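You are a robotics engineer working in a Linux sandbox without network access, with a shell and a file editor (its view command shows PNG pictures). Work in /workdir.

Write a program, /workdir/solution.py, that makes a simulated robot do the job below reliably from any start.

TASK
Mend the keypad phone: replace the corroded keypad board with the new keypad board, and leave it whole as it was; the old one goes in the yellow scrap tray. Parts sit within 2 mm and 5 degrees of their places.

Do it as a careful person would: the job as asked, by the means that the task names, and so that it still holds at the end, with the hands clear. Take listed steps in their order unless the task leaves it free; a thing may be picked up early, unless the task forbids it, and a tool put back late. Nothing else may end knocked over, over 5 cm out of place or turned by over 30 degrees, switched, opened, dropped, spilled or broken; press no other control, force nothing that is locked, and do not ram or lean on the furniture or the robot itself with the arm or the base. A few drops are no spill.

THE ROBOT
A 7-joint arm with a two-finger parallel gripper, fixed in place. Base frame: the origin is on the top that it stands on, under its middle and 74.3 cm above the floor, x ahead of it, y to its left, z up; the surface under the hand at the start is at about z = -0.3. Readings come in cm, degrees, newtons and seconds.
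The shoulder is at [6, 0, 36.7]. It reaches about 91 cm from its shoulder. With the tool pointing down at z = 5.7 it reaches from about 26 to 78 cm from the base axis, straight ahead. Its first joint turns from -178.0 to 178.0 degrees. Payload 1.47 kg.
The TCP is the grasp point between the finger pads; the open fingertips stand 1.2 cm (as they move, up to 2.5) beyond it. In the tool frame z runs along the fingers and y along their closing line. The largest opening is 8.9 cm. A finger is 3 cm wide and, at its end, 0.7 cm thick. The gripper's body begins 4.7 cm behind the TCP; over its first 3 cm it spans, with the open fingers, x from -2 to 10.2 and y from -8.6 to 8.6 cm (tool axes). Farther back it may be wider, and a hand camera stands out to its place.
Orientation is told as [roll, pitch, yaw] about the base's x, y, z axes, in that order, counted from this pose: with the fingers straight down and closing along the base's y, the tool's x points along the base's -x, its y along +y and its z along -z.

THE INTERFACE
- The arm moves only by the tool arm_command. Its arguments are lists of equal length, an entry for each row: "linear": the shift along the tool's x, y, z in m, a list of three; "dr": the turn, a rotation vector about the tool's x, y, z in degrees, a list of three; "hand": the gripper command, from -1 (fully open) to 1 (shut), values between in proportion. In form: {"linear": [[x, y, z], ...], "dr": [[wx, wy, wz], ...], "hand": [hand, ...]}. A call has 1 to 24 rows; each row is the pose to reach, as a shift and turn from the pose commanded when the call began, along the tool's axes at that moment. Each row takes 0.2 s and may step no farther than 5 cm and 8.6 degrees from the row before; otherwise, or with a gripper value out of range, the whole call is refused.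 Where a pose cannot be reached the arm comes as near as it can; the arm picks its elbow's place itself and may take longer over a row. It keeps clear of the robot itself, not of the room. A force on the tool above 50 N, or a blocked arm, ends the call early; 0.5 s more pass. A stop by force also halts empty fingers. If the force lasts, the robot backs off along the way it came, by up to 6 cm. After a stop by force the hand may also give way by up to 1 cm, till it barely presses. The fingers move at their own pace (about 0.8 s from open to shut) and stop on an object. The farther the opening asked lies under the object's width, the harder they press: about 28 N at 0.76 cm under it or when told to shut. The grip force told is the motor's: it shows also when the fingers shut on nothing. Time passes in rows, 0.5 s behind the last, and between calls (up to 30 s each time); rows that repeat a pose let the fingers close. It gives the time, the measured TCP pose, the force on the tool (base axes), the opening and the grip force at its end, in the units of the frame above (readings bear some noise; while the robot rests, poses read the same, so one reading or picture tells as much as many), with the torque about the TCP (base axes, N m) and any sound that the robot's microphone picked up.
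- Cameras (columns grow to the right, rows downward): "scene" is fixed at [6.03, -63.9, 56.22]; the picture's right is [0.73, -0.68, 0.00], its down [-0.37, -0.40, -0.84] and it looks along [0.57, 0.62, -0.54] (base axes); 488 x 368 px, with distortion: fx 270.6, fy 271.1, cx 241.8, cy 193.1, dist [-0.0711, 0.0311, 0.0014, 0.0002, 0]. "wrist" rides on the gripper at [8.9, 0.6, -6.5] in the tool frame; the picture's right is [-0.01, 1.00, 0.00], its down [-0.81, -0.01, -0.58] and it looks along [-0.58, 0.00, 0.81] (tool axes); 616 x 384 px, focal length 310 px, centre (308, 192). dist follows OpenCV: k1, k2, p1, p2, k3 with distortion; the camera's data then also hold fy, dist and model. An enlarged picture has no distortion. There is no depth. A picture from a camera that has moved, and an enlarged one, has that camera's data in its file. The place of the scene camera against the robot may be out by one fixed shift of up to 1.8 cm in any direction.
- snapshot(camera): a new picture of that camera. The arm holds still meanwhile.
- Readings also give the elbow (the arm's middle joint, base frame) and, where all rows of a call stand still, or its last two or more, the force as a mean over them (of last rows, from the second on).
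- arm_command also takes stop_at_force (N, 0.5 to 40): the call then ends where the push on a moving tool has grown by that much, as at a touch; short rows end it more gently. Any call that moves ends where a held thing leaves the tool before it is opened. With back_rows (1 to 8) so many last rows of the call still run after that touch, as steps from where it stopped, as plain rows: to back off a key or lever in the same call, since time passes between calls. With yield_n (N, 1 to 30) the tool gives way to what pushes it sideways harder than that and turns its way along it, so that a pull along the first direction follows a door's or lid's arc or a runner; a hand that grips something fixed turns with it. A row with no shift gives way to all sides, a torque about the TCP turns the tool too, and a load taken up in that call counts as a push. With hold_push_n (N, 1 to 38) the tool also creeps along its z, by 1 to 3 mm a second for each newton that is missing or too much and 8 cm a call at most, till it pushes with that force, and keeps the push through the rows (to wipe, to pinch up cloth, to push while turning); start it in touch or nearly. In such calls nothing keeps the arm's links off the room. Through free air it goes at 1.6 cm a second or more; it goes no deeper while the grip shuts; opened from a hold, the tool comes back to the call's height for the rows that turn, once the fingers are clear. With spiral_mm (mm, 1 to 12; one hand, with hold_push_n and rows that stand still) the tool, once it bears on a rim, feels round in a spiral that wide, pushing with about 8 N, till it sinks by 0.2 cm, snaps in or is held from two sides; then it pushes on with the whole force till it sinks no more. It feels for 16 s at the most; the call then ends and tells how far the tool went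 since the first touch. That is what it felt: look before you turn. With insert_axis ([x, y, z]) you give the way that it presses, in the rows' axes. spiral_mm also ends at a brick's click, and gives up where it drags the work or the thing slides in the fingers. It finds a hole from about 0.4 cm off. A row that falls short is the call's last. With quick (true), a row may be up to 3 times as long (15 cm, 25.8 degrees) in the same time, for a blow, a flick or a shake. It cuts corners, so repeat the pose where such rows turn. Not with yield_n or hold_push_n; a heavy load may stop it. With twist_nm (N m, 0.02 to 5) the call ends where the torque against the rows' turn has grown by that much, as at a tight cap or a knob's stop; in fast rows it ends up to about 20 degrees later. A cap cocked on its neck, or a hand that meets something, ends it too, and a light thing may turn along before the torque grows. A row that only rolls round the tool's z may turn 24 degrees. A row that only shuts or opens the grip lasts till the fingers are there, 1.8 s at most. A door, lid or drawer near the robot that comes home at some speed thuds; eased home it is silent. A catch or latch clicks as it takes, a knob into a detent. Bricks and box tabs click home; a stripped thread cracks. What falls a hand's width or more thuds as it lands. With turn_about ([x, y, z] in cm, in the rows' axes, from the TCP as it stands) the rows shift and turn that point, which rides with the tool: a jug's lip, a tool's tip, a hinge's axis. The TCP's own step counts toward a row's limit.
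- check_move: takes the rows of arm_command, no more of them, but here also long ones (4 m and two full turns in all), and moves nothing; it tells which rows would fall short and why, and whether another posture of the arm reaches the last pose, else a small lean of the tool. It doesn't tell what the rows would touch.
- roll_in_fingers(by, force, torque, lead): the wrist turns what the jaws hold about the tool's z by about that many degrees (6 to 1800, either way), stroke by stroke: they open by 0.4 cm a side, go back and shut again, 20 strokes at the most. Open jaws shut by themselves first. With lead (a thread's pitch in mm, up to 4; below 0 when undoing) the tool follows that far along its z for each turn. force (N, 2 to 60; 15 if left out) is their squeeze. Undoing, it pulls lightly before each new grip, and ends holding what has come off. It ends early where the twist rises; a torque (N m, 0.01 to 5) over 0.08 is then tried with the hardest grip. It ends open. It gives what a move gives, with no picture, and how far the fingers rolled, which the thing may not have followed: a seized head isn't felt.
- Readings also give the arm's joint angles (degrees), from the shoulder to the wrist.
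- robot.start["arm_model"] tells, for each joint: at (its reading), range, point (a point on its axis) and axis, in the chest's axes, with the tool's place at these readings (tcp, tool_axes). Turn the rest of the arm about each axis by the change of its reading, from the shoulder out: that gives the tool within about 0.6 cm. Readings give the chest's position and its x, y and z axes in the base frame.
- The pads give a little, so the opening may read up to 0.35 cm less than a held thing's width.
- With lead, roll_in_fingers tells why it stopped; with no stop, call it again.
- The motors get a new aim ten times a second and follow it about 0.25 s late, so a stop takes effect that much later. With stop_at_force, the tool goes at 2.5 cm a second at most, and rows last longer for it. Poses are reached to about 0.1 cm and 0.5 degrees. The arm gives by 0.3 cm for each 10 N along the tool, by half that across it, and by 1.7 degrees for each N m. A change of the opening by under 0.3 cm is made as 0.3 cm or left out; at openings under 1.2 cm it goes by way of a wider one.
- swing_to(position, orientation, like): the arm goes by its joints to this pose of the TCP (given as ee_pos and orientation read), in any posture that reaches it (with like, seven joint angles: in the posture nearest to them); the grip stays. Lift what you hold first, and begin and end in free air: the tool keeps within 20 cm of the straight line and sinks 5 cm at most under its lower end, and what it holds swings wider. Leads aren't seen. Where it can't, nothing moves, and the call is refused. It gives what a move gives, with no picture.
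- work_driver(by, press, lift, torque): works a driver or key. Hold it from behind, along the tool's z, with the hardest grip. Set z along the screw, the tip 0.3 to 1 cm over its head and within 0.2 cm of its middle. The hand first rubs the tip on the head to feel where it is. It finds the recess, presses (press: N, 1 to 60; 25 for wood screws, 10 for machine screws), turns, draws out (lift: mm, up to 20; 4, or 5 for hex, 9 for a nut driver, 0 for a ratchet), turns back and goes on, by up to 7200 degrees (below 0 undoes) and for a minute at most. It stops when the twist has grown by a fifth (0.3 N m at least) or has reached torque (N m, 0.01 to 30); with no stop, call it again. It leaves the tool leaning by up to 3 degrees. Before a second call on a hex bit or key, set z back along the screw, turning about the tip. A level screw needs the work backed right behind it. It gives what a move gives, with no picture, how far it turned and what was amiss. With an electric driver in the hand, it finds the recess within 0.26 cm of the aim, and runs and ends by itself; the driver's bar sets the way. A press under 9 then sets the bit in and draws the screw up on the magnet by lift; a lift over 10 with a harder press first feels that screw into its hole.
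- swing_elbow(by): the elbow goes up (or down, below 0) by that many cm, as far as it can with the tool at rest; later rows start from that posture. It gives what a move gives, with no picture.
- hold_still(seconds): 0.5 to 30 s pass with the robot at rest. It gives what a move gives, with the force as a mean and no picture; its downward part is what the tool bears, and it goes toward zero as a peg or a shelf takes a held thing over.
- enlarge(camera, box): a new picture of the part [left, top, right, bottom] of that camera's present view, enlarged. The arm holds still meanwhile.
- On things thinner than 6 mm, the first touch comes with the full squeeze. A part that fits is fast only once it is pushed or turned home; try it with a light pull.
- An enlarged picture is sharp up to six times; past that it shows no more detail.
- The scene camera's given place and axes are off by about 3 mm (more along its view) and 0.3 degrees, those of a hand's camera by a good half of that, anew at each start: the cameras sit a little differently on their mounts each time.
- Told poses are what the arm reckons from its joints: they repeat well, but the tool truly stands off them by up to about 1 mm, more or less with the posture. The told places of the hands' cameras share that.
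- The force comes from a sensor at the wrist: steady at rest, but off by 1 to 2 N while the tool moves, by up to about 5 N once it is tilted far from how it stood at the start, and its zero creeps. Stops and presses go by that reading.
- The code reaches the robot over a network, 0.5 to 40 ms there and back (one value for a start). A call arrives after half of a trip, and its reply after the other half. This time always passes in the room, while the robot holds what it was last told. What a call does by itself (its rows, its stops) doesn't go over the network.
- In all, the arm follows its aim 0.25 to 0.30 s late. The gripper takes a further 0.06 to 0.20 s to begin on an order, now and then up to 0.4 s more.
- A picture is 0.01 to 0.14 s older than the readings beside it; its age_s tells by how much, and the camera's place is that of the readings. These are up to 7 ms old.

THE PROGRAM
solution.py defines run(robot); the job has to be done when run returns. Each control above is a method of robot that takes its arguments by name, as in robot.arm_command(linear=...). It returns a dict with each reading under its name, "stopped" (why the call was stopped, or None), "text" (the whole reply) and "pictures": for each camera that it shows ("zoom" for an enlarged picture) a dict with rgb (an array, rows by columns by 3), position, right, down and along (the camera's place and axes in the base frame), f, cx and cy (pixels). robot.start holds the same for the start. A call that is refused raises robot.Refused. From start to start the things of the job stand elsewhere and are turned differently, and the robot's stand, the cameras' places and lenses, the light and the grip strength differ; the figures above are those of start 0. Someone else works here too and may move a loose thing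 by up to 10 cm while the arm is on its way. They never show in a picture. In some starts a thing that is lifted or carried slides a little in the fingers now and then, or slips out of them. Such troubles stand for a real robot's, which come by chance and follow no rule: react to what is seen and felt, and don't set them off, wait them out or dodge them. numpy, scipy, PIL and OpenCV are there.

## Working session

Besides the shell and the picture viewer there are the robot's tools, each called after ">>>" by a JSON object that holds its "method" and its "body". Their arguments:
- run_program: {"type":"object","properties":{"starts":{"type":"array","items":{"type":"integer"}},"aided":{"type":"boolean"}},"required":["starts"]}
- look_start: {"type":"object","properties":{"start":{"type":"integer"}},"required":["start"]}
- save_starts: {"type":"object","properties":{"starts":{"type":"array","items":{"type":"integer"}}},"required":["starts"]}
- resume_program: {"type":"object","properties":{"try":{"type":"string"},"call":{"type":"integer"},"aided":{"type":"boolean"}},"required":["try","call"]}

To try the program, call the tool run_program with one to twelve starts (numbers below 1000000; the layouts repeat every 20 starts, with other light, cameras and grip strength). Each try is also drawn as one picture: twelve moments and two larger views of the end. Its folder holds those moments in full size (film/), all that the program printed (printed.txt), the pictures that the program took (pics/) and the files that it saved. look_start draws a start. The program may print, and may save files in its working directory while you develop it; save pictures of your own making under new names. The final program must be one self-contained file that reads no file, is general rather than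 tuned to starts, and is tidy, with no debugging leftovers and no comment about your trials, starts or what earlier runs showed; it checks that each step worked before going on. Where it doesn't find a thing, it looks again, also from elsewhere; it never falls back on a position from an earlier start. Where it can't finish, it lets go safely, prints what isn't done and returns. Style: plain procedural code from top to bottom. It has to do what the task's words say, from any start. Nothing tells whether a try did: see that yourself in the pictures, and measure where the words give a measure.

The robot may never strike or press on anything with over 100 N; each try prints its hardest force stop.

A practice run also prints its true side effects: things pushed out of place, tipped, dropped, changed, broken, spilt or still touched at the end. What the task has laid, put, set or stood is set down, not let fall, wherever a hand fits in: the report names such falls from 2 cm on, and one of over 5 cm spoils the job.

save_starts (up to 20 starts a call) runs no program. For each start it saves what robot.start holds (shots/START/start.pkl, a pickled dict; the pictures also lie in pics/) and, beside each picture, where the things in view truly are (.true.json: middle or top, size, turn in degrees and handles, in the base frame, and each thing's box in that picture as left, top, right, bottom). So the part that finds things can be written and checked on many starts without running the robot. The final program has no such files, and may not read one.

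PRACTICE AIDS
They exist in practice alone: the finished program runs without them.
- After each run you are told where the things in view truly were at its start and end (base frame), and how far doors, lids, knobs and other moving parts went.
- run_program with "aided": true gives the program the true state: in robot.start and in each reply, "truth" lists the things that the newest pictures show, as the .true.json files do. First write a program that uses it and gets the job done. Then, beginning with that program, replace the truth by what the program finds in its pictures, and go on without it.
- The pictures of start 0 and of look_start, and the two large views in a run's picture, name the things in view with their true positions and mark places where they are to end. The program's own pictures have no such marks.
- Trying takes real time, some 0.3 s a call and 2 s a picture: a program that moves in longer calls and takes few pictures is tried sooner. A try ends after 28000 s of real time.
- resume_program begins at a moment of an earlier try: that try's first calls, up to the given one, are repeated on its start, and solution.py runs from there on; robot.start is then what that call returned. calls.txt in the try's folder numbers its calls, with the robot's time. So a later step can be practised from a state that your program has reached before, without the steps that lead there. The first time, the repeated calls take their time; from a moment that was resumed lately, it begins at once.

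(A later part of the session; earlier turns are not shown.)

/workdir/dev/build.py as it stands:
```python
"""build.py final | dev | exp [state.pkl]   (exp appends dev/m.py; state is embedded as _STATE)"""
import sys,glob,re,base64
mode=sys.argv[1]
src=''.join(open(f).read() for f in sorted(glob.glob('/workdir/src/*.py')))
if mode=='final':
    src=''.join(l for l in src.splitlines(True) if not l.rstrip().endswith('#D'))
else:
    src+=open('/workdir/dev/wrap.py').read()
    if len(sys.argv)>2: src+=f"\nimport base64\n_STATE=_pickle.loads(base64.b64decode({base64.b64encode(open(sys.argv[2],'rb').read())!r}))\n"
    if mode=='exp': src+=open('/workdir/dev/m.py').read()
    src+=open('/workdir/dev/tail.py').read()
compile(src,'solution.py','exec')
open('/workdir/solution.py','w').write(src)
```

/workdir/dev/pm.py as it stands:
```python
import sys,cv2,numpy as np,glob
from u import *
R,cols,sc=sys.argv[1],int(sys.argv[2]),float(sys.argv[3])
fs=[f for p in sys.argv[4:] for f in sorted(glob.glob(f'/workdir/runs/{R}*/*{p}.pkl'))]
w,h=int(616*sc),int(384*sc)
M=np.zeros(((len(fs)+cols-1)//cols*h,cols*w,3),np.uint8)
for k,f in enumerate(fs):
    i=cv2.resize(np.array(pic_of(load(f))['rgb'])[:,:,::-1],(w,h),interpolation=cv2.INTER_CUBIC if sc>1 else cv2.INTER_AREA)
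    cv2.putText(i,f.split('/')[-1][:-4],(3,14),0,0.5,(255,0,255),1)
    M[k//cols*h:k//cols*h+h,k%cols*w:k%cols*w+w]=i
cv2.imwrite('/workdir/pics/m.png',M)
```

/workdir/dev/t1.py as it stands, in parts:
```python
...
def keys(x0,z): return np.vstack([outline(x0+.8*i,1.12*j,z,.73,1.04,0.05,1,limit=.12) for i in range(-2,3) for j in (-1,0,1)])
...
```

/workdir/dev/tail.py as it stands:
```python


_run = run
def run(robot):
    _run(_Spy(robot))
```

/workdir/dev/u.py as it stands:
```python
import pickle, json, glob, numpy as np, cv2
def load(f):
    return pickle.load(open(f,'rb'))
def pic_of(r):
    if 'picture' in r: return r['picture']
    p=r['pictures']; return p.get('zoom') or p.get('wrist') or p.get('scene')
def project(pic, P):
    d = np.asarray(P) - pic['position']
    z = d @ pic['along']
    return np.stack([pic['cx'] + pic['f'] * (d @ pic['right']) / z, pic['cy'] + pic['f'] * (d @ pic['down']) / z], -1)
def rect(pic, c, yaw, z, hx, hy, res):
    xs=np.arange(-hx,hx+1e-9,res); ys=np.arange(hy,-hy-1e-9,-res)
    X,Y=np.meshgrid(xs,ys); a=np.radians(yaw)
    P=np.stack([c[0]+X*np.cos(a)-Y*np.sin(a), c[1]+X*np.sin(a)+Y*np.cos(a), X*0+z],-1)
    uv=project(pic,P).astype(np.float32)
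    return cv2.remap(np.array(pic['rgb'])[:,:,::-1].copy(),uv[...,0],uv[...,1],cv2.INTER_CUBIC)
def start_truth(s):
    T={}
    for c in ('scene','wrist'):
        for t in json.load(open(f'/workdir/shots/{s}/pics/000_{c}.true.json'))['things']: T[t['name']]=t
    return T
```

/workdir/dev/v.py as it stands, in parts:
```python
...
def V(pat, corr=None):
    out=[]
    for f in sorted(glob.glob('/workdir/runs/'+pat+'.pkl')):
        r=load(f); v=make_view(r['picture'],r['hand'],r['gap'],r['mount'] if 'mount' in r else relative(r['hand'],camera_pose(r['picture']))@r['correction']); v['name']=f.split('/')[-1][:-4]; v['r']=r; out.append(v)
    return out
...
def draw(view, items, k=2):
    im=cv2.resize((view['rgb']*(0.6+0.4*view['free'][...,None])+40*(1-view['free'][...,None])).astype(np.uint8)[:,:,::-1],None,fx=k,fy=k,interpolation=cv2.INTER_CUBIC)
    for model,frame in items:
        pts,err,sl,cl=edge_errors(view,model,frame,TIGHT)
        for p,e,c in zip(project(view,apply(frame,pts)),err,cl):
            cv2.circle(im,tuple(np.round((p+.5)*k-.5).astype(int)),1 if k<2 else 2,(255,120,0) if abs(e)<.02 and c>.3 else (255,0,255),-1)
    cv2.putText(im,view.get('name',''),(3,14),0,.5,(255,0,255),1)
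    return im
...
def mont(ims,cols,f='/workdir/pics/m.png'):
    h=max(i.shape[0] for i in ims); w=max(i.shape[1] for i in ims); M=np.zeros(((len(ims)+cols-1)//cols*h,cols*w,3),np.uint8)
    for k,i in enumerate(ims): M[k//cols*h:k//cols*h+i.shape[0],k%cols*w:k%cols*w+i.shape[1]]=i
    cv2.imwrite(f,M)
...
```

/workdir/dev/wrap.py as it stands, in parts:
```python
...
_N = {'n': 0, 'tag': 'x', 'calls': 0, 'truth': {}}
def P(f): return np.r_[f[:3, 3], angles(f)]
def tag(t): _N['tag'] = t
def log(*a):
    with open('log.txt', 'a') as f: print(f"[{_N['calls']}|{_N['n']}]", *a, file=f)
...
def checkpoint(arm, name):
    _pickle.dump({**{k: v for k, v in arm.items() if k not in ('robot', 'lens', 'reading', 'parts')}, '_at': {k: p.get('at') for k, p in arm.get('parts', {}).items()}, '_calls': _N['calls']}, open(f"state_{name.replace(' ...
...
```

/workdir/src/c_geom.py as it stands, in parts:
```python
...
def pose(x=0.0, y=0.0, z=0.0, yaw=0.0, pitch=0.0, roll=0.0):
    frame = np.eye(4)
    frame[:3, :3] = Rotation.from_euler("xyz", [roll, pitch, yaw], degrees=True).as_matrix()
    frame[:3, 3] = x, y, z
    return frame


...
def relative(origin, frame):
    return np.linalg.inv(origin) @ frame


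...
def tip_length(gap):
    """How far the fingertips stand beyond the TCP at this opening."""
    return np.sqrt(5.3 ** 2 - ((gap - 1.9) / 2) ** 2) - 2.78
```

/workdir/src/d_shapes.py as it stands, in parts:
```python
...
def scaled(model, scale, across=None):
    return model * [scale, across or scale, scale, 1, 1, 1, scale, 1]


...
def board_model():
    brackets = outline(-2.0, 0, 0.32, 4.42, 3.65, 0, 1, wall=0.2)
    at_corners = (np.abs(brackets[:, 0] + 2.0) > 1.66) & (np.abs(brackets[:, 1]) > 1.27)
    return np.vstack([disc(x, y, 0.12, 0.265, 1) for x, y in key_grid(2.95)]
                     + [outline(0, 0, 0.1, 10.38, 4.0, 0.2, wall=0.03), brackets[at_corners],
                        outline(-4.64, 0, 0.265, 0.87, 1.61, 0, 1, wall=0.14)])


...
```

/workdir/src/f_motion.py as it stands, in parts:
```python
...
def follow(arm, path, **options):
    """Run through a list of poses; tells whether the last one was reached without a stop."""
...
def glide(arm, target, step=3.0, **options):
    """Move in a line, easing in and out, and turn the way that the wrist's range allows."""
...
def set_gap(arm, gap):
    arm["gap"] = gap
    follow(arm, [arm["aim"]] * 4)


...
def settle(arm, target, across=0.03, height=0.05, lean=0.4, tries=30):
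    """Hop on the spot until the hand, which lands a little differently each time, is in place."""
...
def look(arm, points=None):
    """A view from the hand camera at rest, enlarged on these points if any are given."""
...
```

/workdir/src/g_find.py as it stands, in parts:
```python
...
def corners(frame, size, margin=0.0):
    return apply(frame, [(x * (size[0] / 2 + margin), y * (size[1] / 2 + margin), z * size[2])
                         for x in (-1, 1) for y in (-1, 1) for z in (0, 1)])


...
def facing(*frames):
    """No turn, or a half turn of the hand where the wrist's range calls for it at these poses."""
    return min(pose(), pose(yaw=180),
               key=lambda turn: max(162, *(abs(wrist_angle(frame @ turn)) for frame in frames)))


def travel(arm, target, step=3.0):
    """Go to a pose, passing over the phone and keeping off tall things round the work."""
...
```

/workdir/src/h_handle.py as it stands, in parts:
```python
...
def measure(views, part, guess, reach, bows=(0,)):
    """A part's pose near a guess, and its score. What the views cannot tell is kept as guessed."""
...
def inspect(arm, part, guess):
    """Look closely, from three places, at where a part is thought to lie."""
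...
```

```bash
cd /workdir && cat > dev/m.py <<'E'

_transfer = transfer
def transfer(arm, name, target, tolerance):
    if name == 'dome sheet':
        checkpoint(arm, 'exp'); experiment(arm); raise RuntimeError('over')
    _transfer(arm, name, target, tolerance)

def experiment(arm):
    rng = np.random.default_rng(int(arm['scale']*1e6))
    part = arm['parts']['dome sheet']; tag('exp')
    seat = part['at']; turn = facing(seat); W = part['width']
    log('EXP scale', arm['scale'], P(relative(seat, inspect(arm, part, seat)[0])))
    B = lambda z, p: seat @ pose(1.15, 0, z + .14, 0, p) @ pose(-1.5, 0, tip_length(W) - .14) @ turn
    def state():
        look(arm, corners(seat, part['size'], .5)); T = _N['truth']
        D = T['white dome sheet']['foot_top_z']; Bo = T['corroded keypad board']['foot_top_z']
        return (np.r_[D, Bo[0] + .12] - seat[2,3]).round(1)
    for k in range(24):
        sq = rng.uniform(0.03, .12); z = rng.uniform(-.11, .0); pitch = rng.choice([6, 12, 20])
        wide, narrow = W + .6, W - sq
        travel(arm, B(1.0, pitch))
        set_gap(arm, 8.9 - rng.uniform(0, 1)); set_gap(arm, wide); set_gap(arm, narrow); free = arm['reading']['finger_gap']
        set_gap(arm, wide); settle(arm, B(z, pitch), .025, .02, .3); za = arm['reading']['ee_pos'][2] - B(0, pitch)[2, 3]
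        set_gap(arm, narrow); r1 = arm['reading']; s1 = s2 = ''
        if r1['finger_gap'] < W + .1:
            glide(arm, B(z + .45, pitch), .1); s1 = state()
            if s1[1] > .35:
                follow(arm, [B(z + .45, p) for p in np.linspace(pitch, -8, 12)]); state()
                follow(arm, [B(z + .45, p) for p in np.linspace(-8, -2, 8)]); s2 = state()
                follow(arm, [B(z + h, -2) for h in np.linspace(.45, .25, 4)])
        log('EXP', pitch, round(W - free, 3), round(W - r1['finger_gap'], 3), round(za, 3), round(r1['ee_pos'][2] - B(0, pitch)[2, 3], 3), r1['ft_force'][2], r1['grasp_force'], s1, s2)
        set_gap(arm, wide)
        if len(s1) and s1[0] < -.6: break
E
python dev/build.py exp
```

```text
(no output)
```

>>> {"method": "run_program", "body": {"starts": [3,4,7,16], "aided": true}}

```text
start 3: the program crashed; ended at 297 s after 242 calls; force stops 0; side effects: the hand isn't clear of kp domes; picture: runs/034_start3/film.png
truly, at the start (base frame, cm): new keypad board middle [35.0, 3.2, 1.0], turned -128.0 degrees; rubber keymat middle [44.7, 19.8, 2.4], turned -129.0 degrees; red front shell middle [46.4, 21.9, 2.0], turned -129.0 degrees; yellow scrap tray top [26.1, 23.4, -0.1], turned -117.0 degrees; yellow scrap tray middle [26.1, 23.4, 0.6], turned -117.0 degrees; spare parts mat middle [59.1, 36.1, 0.1], turned -129.0 degrees; vibration motor middle [61.1, 55.7, 1.0], turned -129.0 degrees
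truly, at the end (base frame, cm): new keypad board middle [35.0, 3.2, 1.0], turned -128.0 degrees; oblong earpiece middle [49.2, 25.4, 2.2], turned -129.0 degrees; small display middle [47.6, 23.4, 2.2], turned -129.0 degrees; white dome sheet middle [44.7, 19.9, 2.1], turned -129.0 degrees; red front shell middle [65.3, 31.1, 1.1], turned -129.0 degrees; corroded keypad board middle [46.4, 21.9, 2.1], turned -129.0 degrees; yellow scrap tray top [26.1, 23.4, -0.1], turned -117.0 degrees; yellow scrap tray middle [26.1, 23.4, 0.6], turned -117.0 degrees; circuit board mat middle [38.0, 0.9, 0.2], turned -128.0 degrees; spare parts mat middle [59.1, 36.1, 0.1], turned -129.0 degrees; keypad phone leaflet middle [67.7, 4.7, 13.1], turned -129.0 degrees; small parts mat middle [71.3, 51.3, 0.2], turned -129.0 degrees
Traceback (most recent call last):
  File "solution.py", line 950, in run
    _run(_Spy(robot))
    ~~~~^^^^^^^^^^^^^
  File "solution.py", line 863, in run
    mend(arm)
    ~~~~^^^^^
  File "solution.py", line 845, in mend
    transfer(arm, name, mat @ pose(*(parts[name]["rest"] * stretch)), 0.6)
    ~~~~~~~~^^^^^^^^^^^^^^^^^^^^^^^^^^^^^^^^^^^^^^^^^^^^^^^^^^^^^^^^^^^^^^
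  File "solution.py", line 917, in transfer
    checkpoint(arm, 'exp'); experiment(arm); raise RuntimeError('over')
                            ~~~~~~~~~~^^^^^
  File "solution.py", line 941, in experiment
    follow(arm, [B(z + .45, p) for p in np.linspace(-8, -2, 8)]); s2 = state()
    ~~~~~~^^^^^^^^^^^^^^^^^^^^^^^^^^^^^^^^^^^^^^^^^^^^^^^^^^^^^^
  File "solution.py", line 443, in follow
    reading = arm["reading"] = arm["robot"].arm_command(**rows_for(arm, part), **options)
                               ~~~~~~~~~~~~~~~~~~~~~~~~^^^^^^^^^^^^^^^^^^^^^^^^^^^^^^^^^^
  File "solution.py", line 898, in call
    r = v(**kw); _N['calls'] += 1; self._note(r); return r
Refused: row 1 steps farther than a row can; nothing moved

start 4: the program ran to its end; ended at 835 s after 660 calls; force stops 0; side effects: none; picture: runs/034_start4/film.png
truly, at the start (base frame, cm): new keypad board middle [68.7, 28.7, 0.9], turned -1.0 degrees; rubber keymat middle [48.3, 24.7, 2.4], turned -1.0 degrees; red front shell middle [45.6, 24.7, 2.1], turned -1.0 degrees; yellow scrap tray top [60.2, 16.4, 0.0], turned 10.0 degrees; yellow scrap tray middle [60.2, 16.4, 0.6], turned 10.0 degrees
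truly, at the end (base frame, cm): new keypad board middle [68.7, 28.7, 0.9], turned -1.0 degrees; oblong earpiece middle [41.2, 24.8, 2.2], turned -1.0 degrees; small display middle [43.7, 24.8, 2.2], turned -1.0 degrees; white dome sheet middle [48.4, 24.7, 2.1], turned 0.0 degrees; rubber keymat middle [23.3, 25.7, 1.0], turned -1.0 degrees; red front shell middle [26.9, 33.9, 1.2], turned -1.0 degrees; corroded keypad board middle [45.6, 24.8, 2.1], turned -1.0 degrees; yellow scrap tray top [60.2, 16.4, 0.0], turned 10.0 degrees; yellow scrap tray middle [60.2, 16.4, 0.6], turned 10.0 degrees; spare parts mat middle [26.7, 26.1, 0.2], turned -1.0 degrees; keypad phone leaflet middle [48.0, 52.2, 12.0], turned -1.0 degrees; circuit board mat middle [68.8, 32.4, 0.2], turned -1.0 degrees; small camera module middle [7.1, 20.2, 1.1], turned -1.0 degrees
Not done: over.

start 7: the program crashed; ended at 309 s after 246 calls; force stops 0; side effects: kp domes is still touched; picture: runs/034_start7/film.png
truly, at the start (base frame, cm): new keypad board middle [39.9, -6.3, 1.0], turned -127.0 degrees; rubber keymat middle [49.1, 9.8, 2.6], turned -132.0 degrees; red front shell middle [51.0, 11.9, 2.3], turned -132.0 degrees; yellow scrap tray top [34.5, 15.0, 0.0], turned 180.0 degrees; yellow scrap tray middle [34.5, 15.0, 0.8], turned 180.0 degrees; circuit board mat middle [42.9, -8.5, 0.2], turned -127.0 degrees; spare parts mat middle [64.4, 25.5, 0.2], turned -132.0 degrees; keypad phone leaflet middle [72.0, -6.0, 13.6], turned -131.0 degrees
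truly, at the end (base frame, cm): new keypad board middle [39.9, -6.3, 1.0], turned -127.0 degrees; oblong earpiece middle [54.2, 15.6, 2.4], turned -132.0 degrees; small display middle [52.4, 13.5, 2.4], turned -132.0 degrees; white dome sheet middle [49.2, 10.0, 3.4], turned -127.0 degrees; rubber keymat middle [66.3, 28.2, 1.1], turned -132.0 degrees; red front shell middle [70.1, 20.4, 1.3], turned -132.0 degrees; corroded keypad board middle [51.0, 11.9, 2.4], turned -132.0 degrees; yellow scrap tray top [34.5, 15.0, 0.0], turned 180.0 degrees; yellow scrap tray middle [34.5, 15.0, 0.8], turned 180.0 degrees; circuit board mat middle [42.9, -8.5, 0.2], turned -127.0 degrees; spare parts mat middle [64.4, 25.5, 0.2], turned -132.0 degrees; keypad phone leaflet middle [72.0, -6.0, 13.6], turned -131.0 degrees; camera bezel middle [73.7, 36.6, 0.9], turned -132.0 degrees; copper heat plate middle [78.3, 32.2, 0.9], turned -132.0 degrees; narrow cover plate middle [81.3, 35.5, 0.9], turned -132.0 degrees; loudspeaker box middle [77.1, 40.4, 1.0], turned -132.0 degrees
Traceback (most recent call last):
  File "solution.py", line 950, in run
    _run(_Spy(robot))
    ~~~~^^^^^^^^^^^^^
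  File "solution.py", line 863, in run
    mend(arm)
    ~~~~^^^^^
  File "solution.py", line 845, in mend
    transfer(arm, name, mat @ pose(*(parts[name]["rest"] * stretch)), 0.6)
    ~~~~~~~~^^^^^^^^^^^^^^^^^^^^^^^^^^^^^^^^^^^^^^^^^^^^^^^^^^^^^^^^^^^^^^
  File "solution.py", line 917, in transfer
    checkpoint(arm, 'exp'); experiment(arm); raise RuntimeError('over')
                            ~~~~~~~~~~^^^^^
  File "solution.py", line 941, in experiment
    follow(arm, [B(z + .45, p) for p in np.linspace(-8, -2, 8)]); s2 = state()
    ~~~~~~^^^^^^^^^^^^^^^^^^^^^^^^^^^^^^^^^^^^^^^^^^^^^^^^^^^^^^
  File "solution.py", line 443, in follow
    reading = arm["reading"] = arm["robot"].arm_command(**rows_for(arm, part), **options)
                               ~~~~~~~~~~~~~~~~~~~~~~~~^^^^^^^^^^^^^^^^^^^^^^^^^^^^^^^^^^
  File "solution.py", line 898, in call
    r = v(**kw); _N['calls'] += 1; self._note(r); return r
Refused: row 1 steps farther than a row can; nothing moved

start 16: the program ran to its end; ended at 544 s after 401 calls; force stops 0; side effects: none; picture: runs/034_start16/film.png
truly, at the start (base frame, cm): new keypad board middle [72.5, -22.7, 0.8], turned -40.0 degrees; rubber keymat middle [60.1, -14.1, 2.2], turned -44.0 degrees; red front shell middle [58.2, -12.3, 1.9], turned -44.0 degrees; yellow scrap tray top [61.2, -33.5, -0.2], turned -42.0 degrees
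truly, at the end (base frame, cm): new keypad board middle [72.5, -22.7, 0.8], turned -40.0 degrees; oblong earpiece middle [54.9, -9.2, 2.0], turned -43.0 degrees; small display middle [56.7, -11.0, 2.0], turned -44.0 degrees; white dome sheet middle [62.1, -10.6, 0.8], turned -95.0 degrees; rubber keymat middle [42.5, 3.6, 0.9], turned -43.0 degrees; red front shell middle [50.0, 6.6, 1.1], turned -44.0 degrees; corroded keypad board middle [58.2, -12.3, 2.0], turned -44.0 degrees; yellow scrap tray top [61.2, -33.5, -0.2], turned -42.0 degrees; circuit board mat middle [74.8, -20.0, 0.0], turned -40.0 degrees; yellow scrap tray middle [61.2, -33.5, 0.5], turned -42.0 degrees; keypad phone leaflet middle [79.5, 4.6, 13.3], turned -45.0 degrees; spare parts mat middle [45.1, 1.5, 0.0], turned -44.0 degrees; camera bezel middle [34.8, 10.8, 0.6], turned -44.0 degrees; copper heat plate middle [39.2, 15.0, 0.6], turned -44.0 degrees
Not done: over.
```

```bash
cd /workdir; for s in 3 4 7 16; do echo == $s; bash dev/L 034_start$s 'EXP' | sed 's/.*EXP//' | sort -k1,1n -k4,4n; done
```

```text
== 3
 scale .9657708815390436 [.065 .015 -.006 -1.196 . .]
 20 .07 .07 -.017 -.007 .9 .0 [. .1 .] 
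== 4
 scale .951758962071012 [-.012 .013 -.032 -.44 . .]
 6 .017 -.033 -.096 -.066 1.0 .7 [-. .1 -.] 
 6 .097 .017 -.066 -.026 .9 2.6 [.3 .7 -.] [-. .1 -.]
 6 .017 .017 -.056 -.056 .7 .0 [-. .1 -.] 
 6 .017 .017 -.046 -.046 .8 .0 [-. .1 -.] 
 6 .137 -.033 -.046 -.066 .2 3.5 [-. .6 -.] [-. .1 -.]
 6 .137 .067 -.046 -.016 .6 1.8 [.5 .9 -.] [-. .1 -.]
 6 .097 .017 -.036 -.016 .7 .9 [-. .1 -.] 
 6 .137 .137 -.036 -.016 1.2 .9 [.5 1.1 -.] [-. .1 -.]
 6 .097 .097 -.026 -.026 .3 .1 [.5 .8 -.] [-. .1 -.]
 6 .067 .067 .004 -.006 .4 .0 [-. .1 -.] 
 12 .097 .017 -.093 -.073 .4 2.1 [.6 .9 .2] [.5 1.5 -.]
 12 .097 .017 -.063 -.053 .9 2.0 [.2 .6 -.] [-. .1 -.]
 12 .067 .017 -.053 -.053 .9 1.6 [.2 .6 -.] [-. .1 -.]
 12 .137 .067 -.053 -.053 .8 1.8 [-. .1 -.] 
 12 .097 .017 -.043 -.043 .6 1.8 [.5 1.3 -.] [-. 1.5 -.]
 12 .097 .067 -.043 -.033 1.0 .0 [.5 .7 -.] [-. .1 -.]
 12 .097 .067 -.033 -.033 .7 .7 [.4 .6 -.] [-. .1 -.]
 12 .067 .067 -.023 -.033 .5 .0 [-. .1 -.] 
 12 .097 .097 -.013 -.013 .5 .4 [-. .1 -.] 
 20 .017 .737 -.126 .084 1.9 4.3 [-. .5 -.1] [-. .1 -.]
 20 .067 .017 -.066 -.076 .7 1.9 [-. .1 -.] 
 20 .067 .017 -.046 -.026 .4 1.1 [-. .1 -.] 
 20 .097 .097 -.036 -.046 .6 .4 [-. .1 -.] 
 20 .017 .017 .004 -.006 1.0 .1 [-. .1 -.] 
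== 7
 scale 1.0489763113353499 [.005 .074 .019 .199 . -.]
 6 .096 .056 -.013 -.023 .6 .1 [-. .1 -.] 
 12 .096 .056 -.01 -.02 .9 .4 [-. .1 -.] 
== 16
 scale .9634076332824436 [-. -.02 -.042 .649 . -.]
 6 .081 -.049 -.069 -.109 .1 18.3 [.5 .6 .5] [-.5 1.2 -.]
 6 .081 .081 -.039 -.029 .2 .4 [-.1 .1 -.] 
 12 .081 -.019 -.076 -.056 .5 1.9 [.2 .5 -.] [.2 .7 -.]
 12 .011 -.019 -.056 -.036 .4 .2 [-.1 . -.] 
 12 .111 .141 -.056 .064 1.2 .2 [-.1 .5 -.1] [.1 1.4 -.]
 12 .081 -.019 -.046 -.076 .1 1.2 [.2 .5 -.] [-.1 .1 -.]
 12 .141 .111 -.046 -.036 .6 1.2 [-2.5 .3 -.] 
 12 .081 .011 .004 -.056 .1 1.0 [-.1 .1 -.] 
 20 .141 .141 -.038 -.028 .7 .9 [.4 .9 -.] [. 1.6 -.]
```

```bash
cd /workdir && bash dev/L 029_start4 | awk -F'[[|]' '$2>=840' | grep -v "measure" | cut -c1-150; bash dev/L 029_start4 'hunt|CAL'; bash dev/L 029_start16 | awk -F'[[|]' '$2>=1354' | sed "s/'stops so far[^']*'//" | cut -c1-150
```

```text
[840|119] TRANSFER display 1 [.016 -.079 .023 -.261 . .] .73
[840|119] TRUE small display [24.0, 17.8, .9] [4.0, 3.2, .3] -1.0 0 [.7, 1.1]
[849|122] TRANSFER earpiece 0 [13.497 4.068 2.017 .118 . -.] .73
[849|122] TRUE oblong earpiece [41.2, 24.8, 2.2] [.6, 1.3, .3] .0 0 [2.0, 2.3]
[855|122] miss [-.018 -. .007 .107 -. -.179] [22.5, 28.5, 7.3, 136.3, -57.6, 10.6, -94.7]
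[856|122] grip [41.85, 24.87, 4.93] [-.2, -11.0, -.3] F [.6, 1.4, .9] gap 1.32 grip 17.3 []
[867|126] up [41.86, 24.88, 6.39] [-.2, -11.0, -.3] F [.6, 1.1, .8] gap 1.32 grip 17.3 []
[867|126] TRUE oblong earpiece [41.2, 24.8, 3.7] [.6, 1.3, .3] .0 1 [3.5, 3.8]
[872|127] hover [.05 .013 .358 .189 -.001 -.196] [33.8, 22.9, .8, 149.9, -104.8, 6.9, -40.8]
[873|127] down [28.22, 20.92, 2.96] [-.2, -10.9, -.3] F [.7, 1.2, 1.4] gap 1.32 grip 17.2 ['stopped in row 5: the force on the tool changed by']
[874|127] at [-.025 -.008 .039 .189 .099 -.196]
[885|130] TRANSFER earpiece 1 [-.069 .019 .123 -.165 -. .] .69
[885|130] TRUE oblong earpiece [27.6, 20.9, .2] [.6, 1.3, .3] .0 0 [.1, .4]
[894|133] TRANSFER keypad board 0 [12.871 -10.873 1.876 168.675 . .] .56
[894|133] TRUE new keypad board [68.7, 28.7, .9] [9.9, 3.8, .4] -1.0 0 [.7, 1.2]
[894|133] TRUE corroded keypad board [45.6, 24.7, 2.1] [9.9, 3.8, .4] -1.0 0 [1.9, 2.3]
[899|133] miss [.023 .02 .006 -.014 -. -.] [4.7, 36.7, 24.1, 125.3, -35.7, 24.7, -121.4]
[900|133] grip [45.68, 24.82, 4.16] [.0, .0, -1.0] F [.5, 1.1, 1.5] gap 3.8 grip 18.4 []
[903|134] up [45.67, 24.84, 5.64] [.0, .0, -1.0] F [.8, 1.3, .7] gap 3.8 grip 18.0 []
[903|134] TRUE new keypad board [68.7, 28.7, .9] [9.9, 3.8, .4] -1.0 0 [.7, 1.2]
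[903|134] TRUE corroded keypad board [45.6, 24.8, 3.6] [9.9, 3.8, .4] -1.0 0 [3.4, 3.8]
[910|135] LOST
[910|135] TRUE new keypad board [68.7, 28.7, .9] [9.9, 3.8, .4] -1.0 0 [.7, 1.2]
[910|135] TRUE corroded keypad board [60.1, 15.7, .2] [9.9, 3.8, .4] -160.0 0 [.0, .4]
[918|135] hover [.018 .068 .646 -.039 .3 -.] [22.7, 46.7, -6.1, 102.9, 8.7, 30.5, .7]
[919|135] down [60.24, 16.35, 2.93] [-.1, .3, -169.7] F [.6, 1.3, 2.2] gap 3.65 grip .1 ['stopped in row 2: the force on the tool changed by']
[920|135] at [.018 .064 .656 -.039 .3 -.1]
[931|138] TRANSFER keypad board 1 [.124 .676 .039 9.918 .001 .] .53
[931|138] TRUE new keypad board [68.7, 28.7, .9] [9.9, 3.8, .4] -1.0 0 [.7, 1.2]
[931|138] TRUE corroded keypad board [60.2, 15.6, .2] [9.9, 3.8, .4] -160.0 0 [.0, .4]
[982|138] miss [.02 -. -.018 .243 -.301 -.2] [19.3, 47.4, -3.3, 102.4, 5.0, 30.6, -7.7]
[983|138] grip [60.45, 15.54, 2.41] [.2, -.1, -160.0] F [-.4, -.7, 10.3] gap 3.95 grip 1.8 []
[986|139] up [60.13, 15.69, 3.41] [.2, -.5, -159.8] F [.2, 1.8, 1.9] gap 3.6 grip .1 []
[986|139] TRUE new keypad board [68.7, 28.7, .9] [9.9, 3.8, .4] -1.0 0 [.7, 1.2]
[986|139] TRUE corroded keypad board [59.4, 16.3, .2] [9.9, 3.8, .4] -162.0 0 [.0, .4]
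[986|139] PICK FAILED
[998|142] TRANSFER keypad board 2 [.769 .08 .052 7.874 .001 .] .57
[998|142] TRUE new keypad board [68.7, 28.7, .9] [9.9, 3.8, .4] -1.0 0 [.7, 1.2]
[998|142] TRUE corroded keypad board [59.5, 16.1, .2] [9.9, 3.8, .4] -162.0 0 [.0, .4]
[1044|142] miss [.04 .036 -.021 -.014 -.001 .3] [20.2, 46.5, -3.4, 104.4, 4.4, 29.4, -4.1]
[1045|142] grip [59.53, 16.17, 2.55] [.3, -.1, -161.8] F [-2.2, 1.9, 21.7] gap 3.45 grip 5.0 []
[1048|143] up [59.03, 15.86, 2.72] [.4, -1.1, -161.8] F [.8, 1.3, .7] gap 3.45 grip 3.1 []
[1048|143] TRUE new keypad board [68.7, 28.7, .9] [9.9, 3.8, .4] -1.0 0 [.7, 1.2]
[1048|143] TRUE corroded keypad board [59.4, 15.9, .3] [9.9, 3.8, .4] -162.0 1 [.0, .6]
[1048|143] PICK FAILED
[1060|146] TRANSFER keypad board 3 [.874 .283 .031 7.701 .001 .] .47
[1060|146] TRUE new keypad board [68.7, 28.7, .9] [9.9, 3.8, .4] -1.0 0 [.7, 1.2]
[1060|146] TRUE corroded keypad board [59.4, 15.9, .2] [9.9, 3.8, .4] -162.0 0 [.0, .4]
[8|3] hunt phone .75 .64 [46.908 24.769 1.8 179.] red
[10|4] hunt phone .73 .91 [45.858 24.849 1.8 -1.] red
[44|12] CAL [45.643 24.824 1.499 -1.082 -.097 .015] .9544111781407012 [.031 -.014 .039 -.009 -.187 -.192] touch .13108096115281764
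[50|14] hunt spare mat .6 .79 [26.75 26.117 .743 -.527] None
[54|16] hunt scrap tray .95 .97 [60.27 16.424 -.374 10.339] yellow
[58|18] hunt new board .71 .93 [68.992 28.97 .676 -1.082] green
[1354|149] measure dome sheet 3 [-.042 -.014 -.058 -.096] .8 free [-.042 -.014 -.054 -.077 .335 .028] .81 bow .0
[1354|149] TRANSFER dome sheet 5 [-.042 -.014 -.058 -.096 . .] .8
[1354|149] TRUE white dome sheet [47.4, -1.3, .7] [4.4, 3.7, .1] -43.0 0 [.7, .8]
[1363|152] measure display 3 [-.027 -.026 -.01 -.052] .79 free [-.028 -.027 -.008 -.062 .145 -.062] .79 bow .0
[1363|152] TRANSFER display 0 [19.492 6.402 1.133 -.213 . -.] .79
[1363|152] TRUE small display [56.7, -11.0, 2.0] [4.0, 3.3, .3] -44.0 0 [1.8, 2.2]
[1372|152] miss [-.012 -.003 .019 .008 .2 .] [-37.6, 42.4, 24.7, 113.6, -32.9, 31.1, -126.1]
[1373|152] grip [56.76, -11.0, 4.41] [.0, .2, -43.6] F [2.2, -.6, .2] gap 3.26 grip 18.2 []
[1375|153] measure keypad board 1 [-.006 -.018 . -.009] .62 free [-.014 -.018 .008 .009 -.011 .022] .63 bow .0
[1378|154] measure keypad board 1 [. .003 -. .02] .64 free [.007 .002 -.007 .019 -.022 -.052] .64 bow .0
[1381|155] measure keypad board 1 [.005 .01 -. .012] .61 free [.012 .009 -.006 .013 .026 .06] .61 bow .0
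[1384|156] measure display 1 [-.013 -.003 . -.068] .94 free [-.023 -.002 .01 -.05 .073 .084] .94 bow .0
[1384|156] up [56.73, -11.03, 5.89] [.0, .2, -43.6] F [1.9, -1.0, .2] gap 3.26 grip 17.5 []
[1384|156] TRUE small display [56.7, -11.0, 3.5] [4.0, 3.3, .3] -44.0 0 [3.3, 3.6]
[1389|157] measure display 1 [-.019 -.011 . -.043] .94 free [-.041 -.01 .022 -.06 .123 -.018] .95 bow .0
[1391|157] hover [-.05 -.046 .363 .195 .4 .1] [-29.9, 23.2, 15.2, 152.9, -47.3, 7.5, -105.6]
[1392|157] down [38.2, -2.29, 3.21] [.1, .5, -43.2] F [2.1, -.4, .4] gap 3.26 grip 18.3 [, 'stopped in row 7: the force on the tool 
[1393|157] at [.004 -.026 -.067 .195 .3 .1]
[1404|160] measure display 3 [-.049 -.033 -.054 .37] .74 free [-.053 -.03 -.046 .357 .148 .313] .74 bow .0
[1404|160] TRANSFER display 1 [-.049 -.033 -.054 .37 . .] .74
[1404|160] TRUE small display [38.1, -2.2, .8] [4.0, 3.3, .3] -43.0 0 [.7, 1.0]
[1413|163] measure earpiece 3 [-.076 .003 .034 .116] .74 free [-.092 -.001 .048 .287 2.156 .106] .76 bow .0
[1413|163] TRANSFER earpiece 0 [13.415 3.709 1.927 -.045 . .] .74
[1413|163] TRUE earpiece speaker [21.5, 9.3, .7] [.7, 1.4, .3] -44.0 0 [.5, .9]
[1413|163] TRUE oblong earpiece [54.9, -9.2, 2.0] [.6, 1.3, .3] -43.0 0 [1.8, 2.2]
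[1420|163] miss [-.007 .001 -.001 .236 .1 .146] [-26.9, 35.7, 13.2, 123.8, -48.5, 16.7, -107.3]
[1421|163] grip [55.38, -9.66, 4.81] [.1, -10.9, -43.7] F [2.3, -.4, .1] gap 1.28 grip 1.7 []
[1423|164] measure keypad board 1 [-.012 -.059 . 1.851] .47 free [-.039 -.07 .023 1.59 -.086 -.509] .48 bow .0
[1426|165] measure keypad board 1 [.052 .053 . -2.007] .53 free [.035 .053 .013 -1.996 -.011 -.012] .54 bow .0
[1429|166] measure keypad board 1 [-. .075 -. -1.583] .52 free [.025 .046 -.02 -1.994 -.001 -.084] .6 bow .0
[1432|167] measure earpiece 1 [.007 .001 -. .169] .95 free [.066 -.002 -.052 -.016 .628 .019] .98 bow .0
[1432|167] up [55.39, -9.62, 6.25] [.1, -10.9, -43.8] F [2.5, .0, .0] gap 1.28 grip 2.3 []
[1432|167] TRUE earpiece speaker [21.5, 9.3, .7] [.7, 1.4, .3] -44.0 0 [.5, .9]
[1432|167] TRUE oblong earpiece [54.9, -9.2, 3.4] [.6, 1.3, .3] -44.0 0 [3.3, 3.6]
[1436|168] measure earpiece 1 [.002 -.029 -. .429] .95 free [.061 -.033 -.052 .123 .74 -.219] .98 bow .0
[1438|168] hover [-.034 .05 .377 .214 . .098] [-8.7, 27.2, -3.9, 142.9, -80.6, 3.8, -68.5]
[1439|168] down [43.12, -3.09, 2.84] [.1, -10.9, -43.3] F [2.3, -.3, .7] gap 1.31 grip 15.7 [, 'stopped in row 6: the force on the t
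[1440|168] at [-.027 .044 -.033 .114 . .098]
[1451|171] measure earpiece 3 [-.004 .045 .004 -.067] .66 free [-.003 .049 .006 .404 -.506 .681] .66 bow .0
[1451|171] TRANSFER earpiece 1 [-.004 .045 .004 -.067 -. .] .66
[1451|171] TRUE earpiece speaker [21.5, 9.3, .7] [.7, 1.4, .3] -44.0 0 [.5, .9]
[1451|171] TRUE oblong earpiece [42.6, -2.6, .1] [.6, 1.3, .3] -43.0 0 [-.1, .3]
[1460|174] measure keypad board 3 [-.059 -.003 .06 -.136] .52 free [-.07 -.008 .082 -.124 .35 -.428] .54 bow .0
[1460|174] TRANSFER keypad board 0 [.69 -.492 1.978 -.283 . .] .52
[1460|174] TRUE new keypad board [72.5, -22.7, .8] [10.0, 3.9, .5] -40.0 0 [.6, 1.0]
[1460|174] TRUE corroded keypad board [58.2, -12.3, 2.0] [10.0, 3.9, .5] -44.0 0 [1.7, 2.2]
[1468|174] miss [.019 .018 .001 -.208 .1 -.] [-37.6, 44.9, 24.5, 109.5, -32.8, 32.7, -127.4]
[1469|174] grip [58.11, -12.26, 4.04] [.0, .0, -43.4] F [2.2, -.6, .4] gap 3.84 grip 4.5 [, 'stopped in row 4: the held thing left t
[1472|175] measure keypad board 1 [-.047 -.017 -. .129] .65 free [.02 -.02 -.05 .112 .179 .021] .7 bow .0
[1472|175] up [58.19, -12.27, 5.57] [.0, .0, -43.4] F [1.9, -.5, -.1] gap 3.84 grip 17.1 []
[1472|175] TRUE new keypad board [72.5, -22.7, .8] [10.0, 3.9, .5] -40.0 0 [.6, 1.0]
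[1472|175] TRUE corroded keypad board [58.2, -12.3, 3.5] [10.0, 3.9, .5] -44.0 0 [3.2, 3.7]
[1475|176] measure keypad board 1 [.201 -.004 . -.712] .43 free [.058 -.015 .188 -.217 .876 1.707] .68 bow .0
[1506|176] hover [-.257 .015 2.048 -.43 .876 -2.5] [-34.8, 44.7, 23.4, 109.4, -34.3, 34.4, -124.1]
[1507|176] down [57.82, -11.18, 3.82] [-2.2, -.1, -43.9] F [.3, .8, 7.0] gap 3.84 grip 16.3 [, 'stopped in row 2: the force on the t
[1508|176] at [-.257 .003 2.077 -.522 .877 -2.]
[1519|179] measure keypad board 3 [-.441 .332 .029 -.765] .27 free [-.486 .333 .088 -.688 .573 -2.112] .28 bow .0
[1519|179] TRANSFER keypad board 1 [-.441 .332 .029 -.765 -. -.] .27
[1519|179] TRUE new keypad board [72.5, -22.7, .8] [10.0, 3.9, .5] -40.0 0 [.6, 1.0]
[1519|179] TRUE corroded keypad board [57.8, -11.2, 2.1] [10.0, 3.9, .5] -44.0 2 [1.7, 2.6]
```

```bash
cd /workdir/dev && cat > t10.py <<'E'
from v import *
ims=[]
for p in ['029_start9/003_*','029_start1/021_*']:
    ims.append(draw(V(p)[0],[],1))
for r in ('029_start4','029_start16'):
    fs=sorted(glob.glob(f'/workdir/runs/{r}/*.pkl'))
    for f in (fs[-3],fs[-1]): ims.append(draw(V(r+'/'+f.split('/')[-1][:-4])[0],[],1))
mont(ims,2)
E
python t10.py
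```

```text
(no output)
```

View /workdir/pics/m.png

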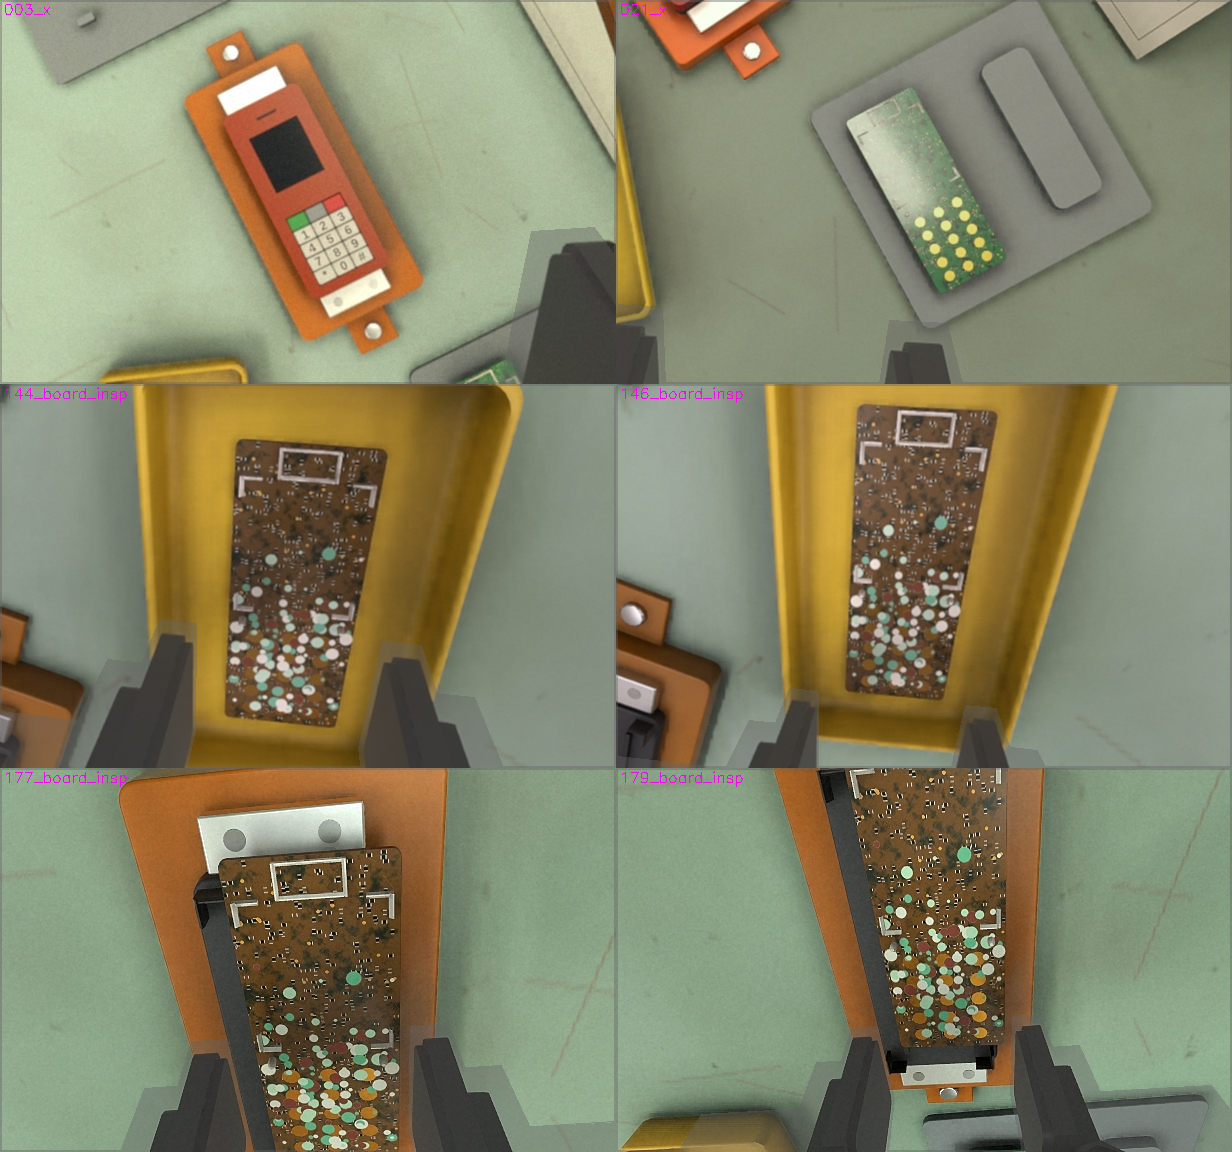

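```bash
cd /workdir; bash dev/L 029_start16 'hunt|CAL'; sed -n '900,922p' runs/029_start4/calls.txt; cd dev; python pm.py 029_start4 2 1.0 134_board_pick 135_board_put 136_board_insp 138_board_insp
```

```text
[8|3] hunt phone .79 .93 [58.079 -12.214 1.8 -43.333] red
[42|11] CAL [58.209 -12.337 1.694 -43.556 -.006 -.041] .9661478714339575 [.071 .052 -.038 -.012 .033 .11] touch -.2326718220220616
[48|13] hunt spare mat .45 .31 [42.895 34.936 .563 -36.143] None
[50|14] hunt spare mat .44 .31 [46.668 41.48 .563 -38.734] None
[52|15] hunt spare mat .43 .88 [45.116 1.323 .563 -43.395] None
[56|17] hunt scrap tray .75 .63 [58.001 -11.468 -.567 -43.409] yellow
[60|19] hunt new board .46 .41 [42.754 42.398 .495 127.097] None
[62|20] hunt new board .45 .35 [35.886 23.714 .495 -44.229] None
[64|21] hunt new board .44 .46 [44.649 41.658 .495 -52.229] None
[70|23] hunt new board .44 .31 [34.351 4.033 .495 -134.719] None
[72|24] hunt new board .41 .34 [61.931 10.017 .495 122.424] None
[74|25] hunt new board .39 .53 [59.155 -13.583 .495 -43.556] red
[80|27] hunt new board .42 .54 [57.996 -12.869 .495 -44.556] red
[82|28] hunt new board .42 .34 [41.285 35.151 .495 134.097] None
[84|29] hunt new board .4 .36 [38.26 40.005 .495 -48.229] None
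[90|31] hunt new board .42 .4 [31.95 24.847 .495 -132.392] None
[92|32] hunt new board .42 .34 [48.863 40.506 .495 133.771] None
[94|33] hunt new board .42 .34 [21.746 13.872 .495 46.281] None
[100|35] hunt new board .46 .5 [58.996 -12.055 .495 -44.556] red
[102|36] hunt new board .41 .37 [56.746 -10.895 .495 136.444] red
[104|37] hunt new board .41 .54 [72.65 -22.94 .495 -39.882] green
[110|39] hunt new board .66 .85 [72.659 -22.851 .495 -39.556] green
900 1074.2 s arm_command
901 1077.1 s arm_command
902 1078.1 s hold_still
903 1078.1 s enlarge
904 1079.1 s arm_command
905 1084.4 s arm_command
906 1085.6 s arm_command
907 1087.5 s arm_command
908 1088.9 s arm_command
909 1089.9 s hold_still
910 1089.9 s enlarge
911 1091.0 s arm_command
912 1091.9 s arm_command
913 1092.8 s arm_command
914 1093.8 s arm_command
915 1094.7 s arm_command
916 1095.6 s arm_command
917 1096.5 s arm_command
918 1097.5 s arm_command
919 1098.4 s arm_command
920 1099.4 s hold_still
921 1100.9 s arm_command
922 1102.6 s arm_command
```

View /workdir/pics/m.png

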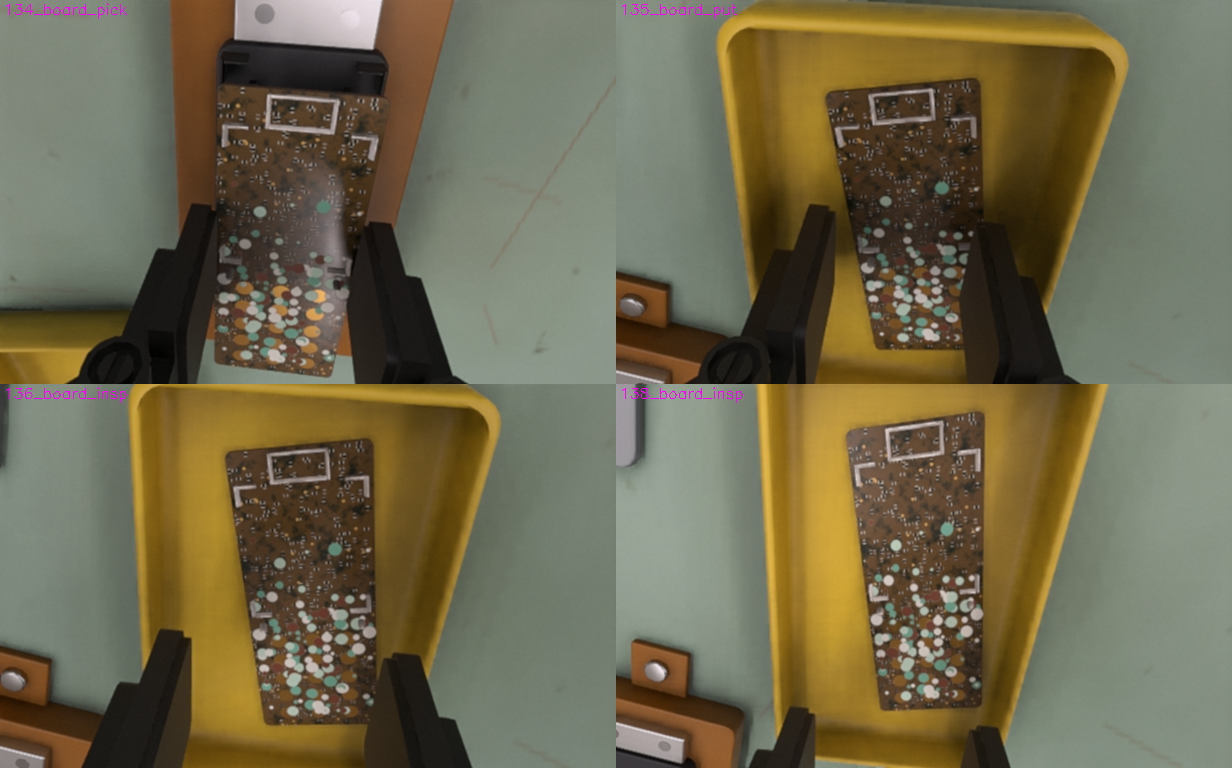

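```bash
cd /workdir/dev && cat > t11.py <<'E'
from v import *
from u import start_truth
import collections
C=collections.Counter()
for s in range(20):
    C.update(start_truth(s).keys())
print(dict(C))
M=board_model(); bare=M[~((M[:,2]==0.12))]
print(len(M),len(bare))
for pat in ['029_start4/13[1-3]_board_insp','029_start4/13[6-8]_board_insp','029_start16/17[2-4]_board_insp','029_start16/175_*','029_start7/1[89][089]_board_insp','029_start7/191_*','029_start7/192_*','029_start4/134_*','029_start4/135_*']:
    vs=V(pat)[:3]; t=vs[-1]['r']['truth']['corroded keypad board']; vals=list(t.values())
    s=vals[2][0]/10.4; g=pose(*vals[1][:2],t['foot_top_z'][0],vals[3])
    for m in (M,bare):
        part=dict(name='b',model=scaled(m,s),size=np.array([10.4,4,.3])*s)
        f,q=measure(vs,part,g,.8); f2,q2=measure(vs,part,g@pose(2.2,1.5),.8); f3,q3=measure(vs,part,g@pose(yaw=180),.8)
        print(pat,len(m),P(relative(g,f)),round(q,2),'false',round(q2,2),'flip',round(q3,2))
E
python t11.py
```

```text
{'new keypad board': 20, 'rubber keymat': 20, 'red front shell': 20, 'yellow scrap tray': 20, 'spare parts mat': 13, 'keypad phone leaflet': 12, 'circuit board mat': 10, 'vibration motor': 4, 'selfie camera': 3, 'camera bezel': 6, 'copper heat plate': 4, 'link ribbon': 1, 'small parts mat': 2, 'bare phone chassis': 1, 'smartphone leaflet': 1, 'small camera module': 1, 'narrow cover plate': 1, 'earpiece speaker': 1}
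408 228
029_start4/13[1-3]_board_insp 408 [ 0.042  0.108  0.02   0.015 -0.     0.   ] 0.53 false 0.21 flip 0.34
029_start4/13[1-3]_board_insp 228 [ 0.033  0.104  0.023 -0.048 -0.     0.   ] 0.53 false 0.28 flip 0.48
029_start4/13[6-8]_board_insp 408 [-0.121 -0.108  0.083  0.271  0.001  0.   ] 0.54 false 0.2 flip 0.38
029_start4/13[6-8]_board_insp 228 [-0.123 -0.109  0.087  0.245  0.    -0.   ] 0.63 false 0.22 flip 0.58
029_start16/17[2-4]_board_insp 408 [-0.05  -0.029  0.145  0.249  0.    -0.   ] 0.58 false 0.23 flip 0.29
029_start16/17[2-4]_board_insp 228 [-0.046 -0.033  0.155  0.211 -0.    -0.   ] 0.63 false 0.32 flip 0.51
029_start16/175_* 408 [0.023 0.013 0.153 0.417 0.18  0.036] 0.7 false 0.25 flip 0.37
029_start16/175_* 228 [0.024 0.014 0.161 0.435 0.123 0.094] 0.77 false 0.31 flip 0.48
029_start7/1[89][089]_board_insp 408 [ 0.021 -0.086  0.014 -0.483  0.001  0.   ] 0.54 false 0.19 flip 0.32
029_start7/1[89][089]_board_insp 228 [ 0.026 -0.093  0.024 -0.536  0.     0.   ] 0.59 false 0.28 flip 0.46
029_start7/191_* 408 [ 0.11  -0.031  0.     0.536 -0.001 -0.   ] 0.61 false 0.24 flip 0.37
029_start7/191_* 228 [ 0.092 -0.03   0.     0.554 -0.    -0.   ] 0.64 false 0.28 flip 0.51
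029_start7/192_* 408 [ 0.003  0.056 -0.     0.147  0.    -0.   ] 0.69 false 0.25 flip 0.38
029_start7/192_* 228 [ 0.054  0.059 -0.     0.161  0.    -0.   ] 0.7 false 0.3 flip 0.59
029_start4/134_* 408 [ 0.056  0.052  0.    -0.229 -0.    -0.   ] 0.58 false 0.25 flip 0.37
029_start4/134_* 228 [ 0.019  0.053  0.    -0.237 -0.     0.   ] 0.6 false 0.24 flip 0.46
029_start4/135_* 408 [-0.123 -0.121  0.092  0.029  0.066  0.139] 0.62 false 0.21 flip 0.36
029_start4/135_* 228 [-0.125 -0.122  0.091  0.017  0.061  0.23 ] 0.79 false 0.27 flip 0.54
```

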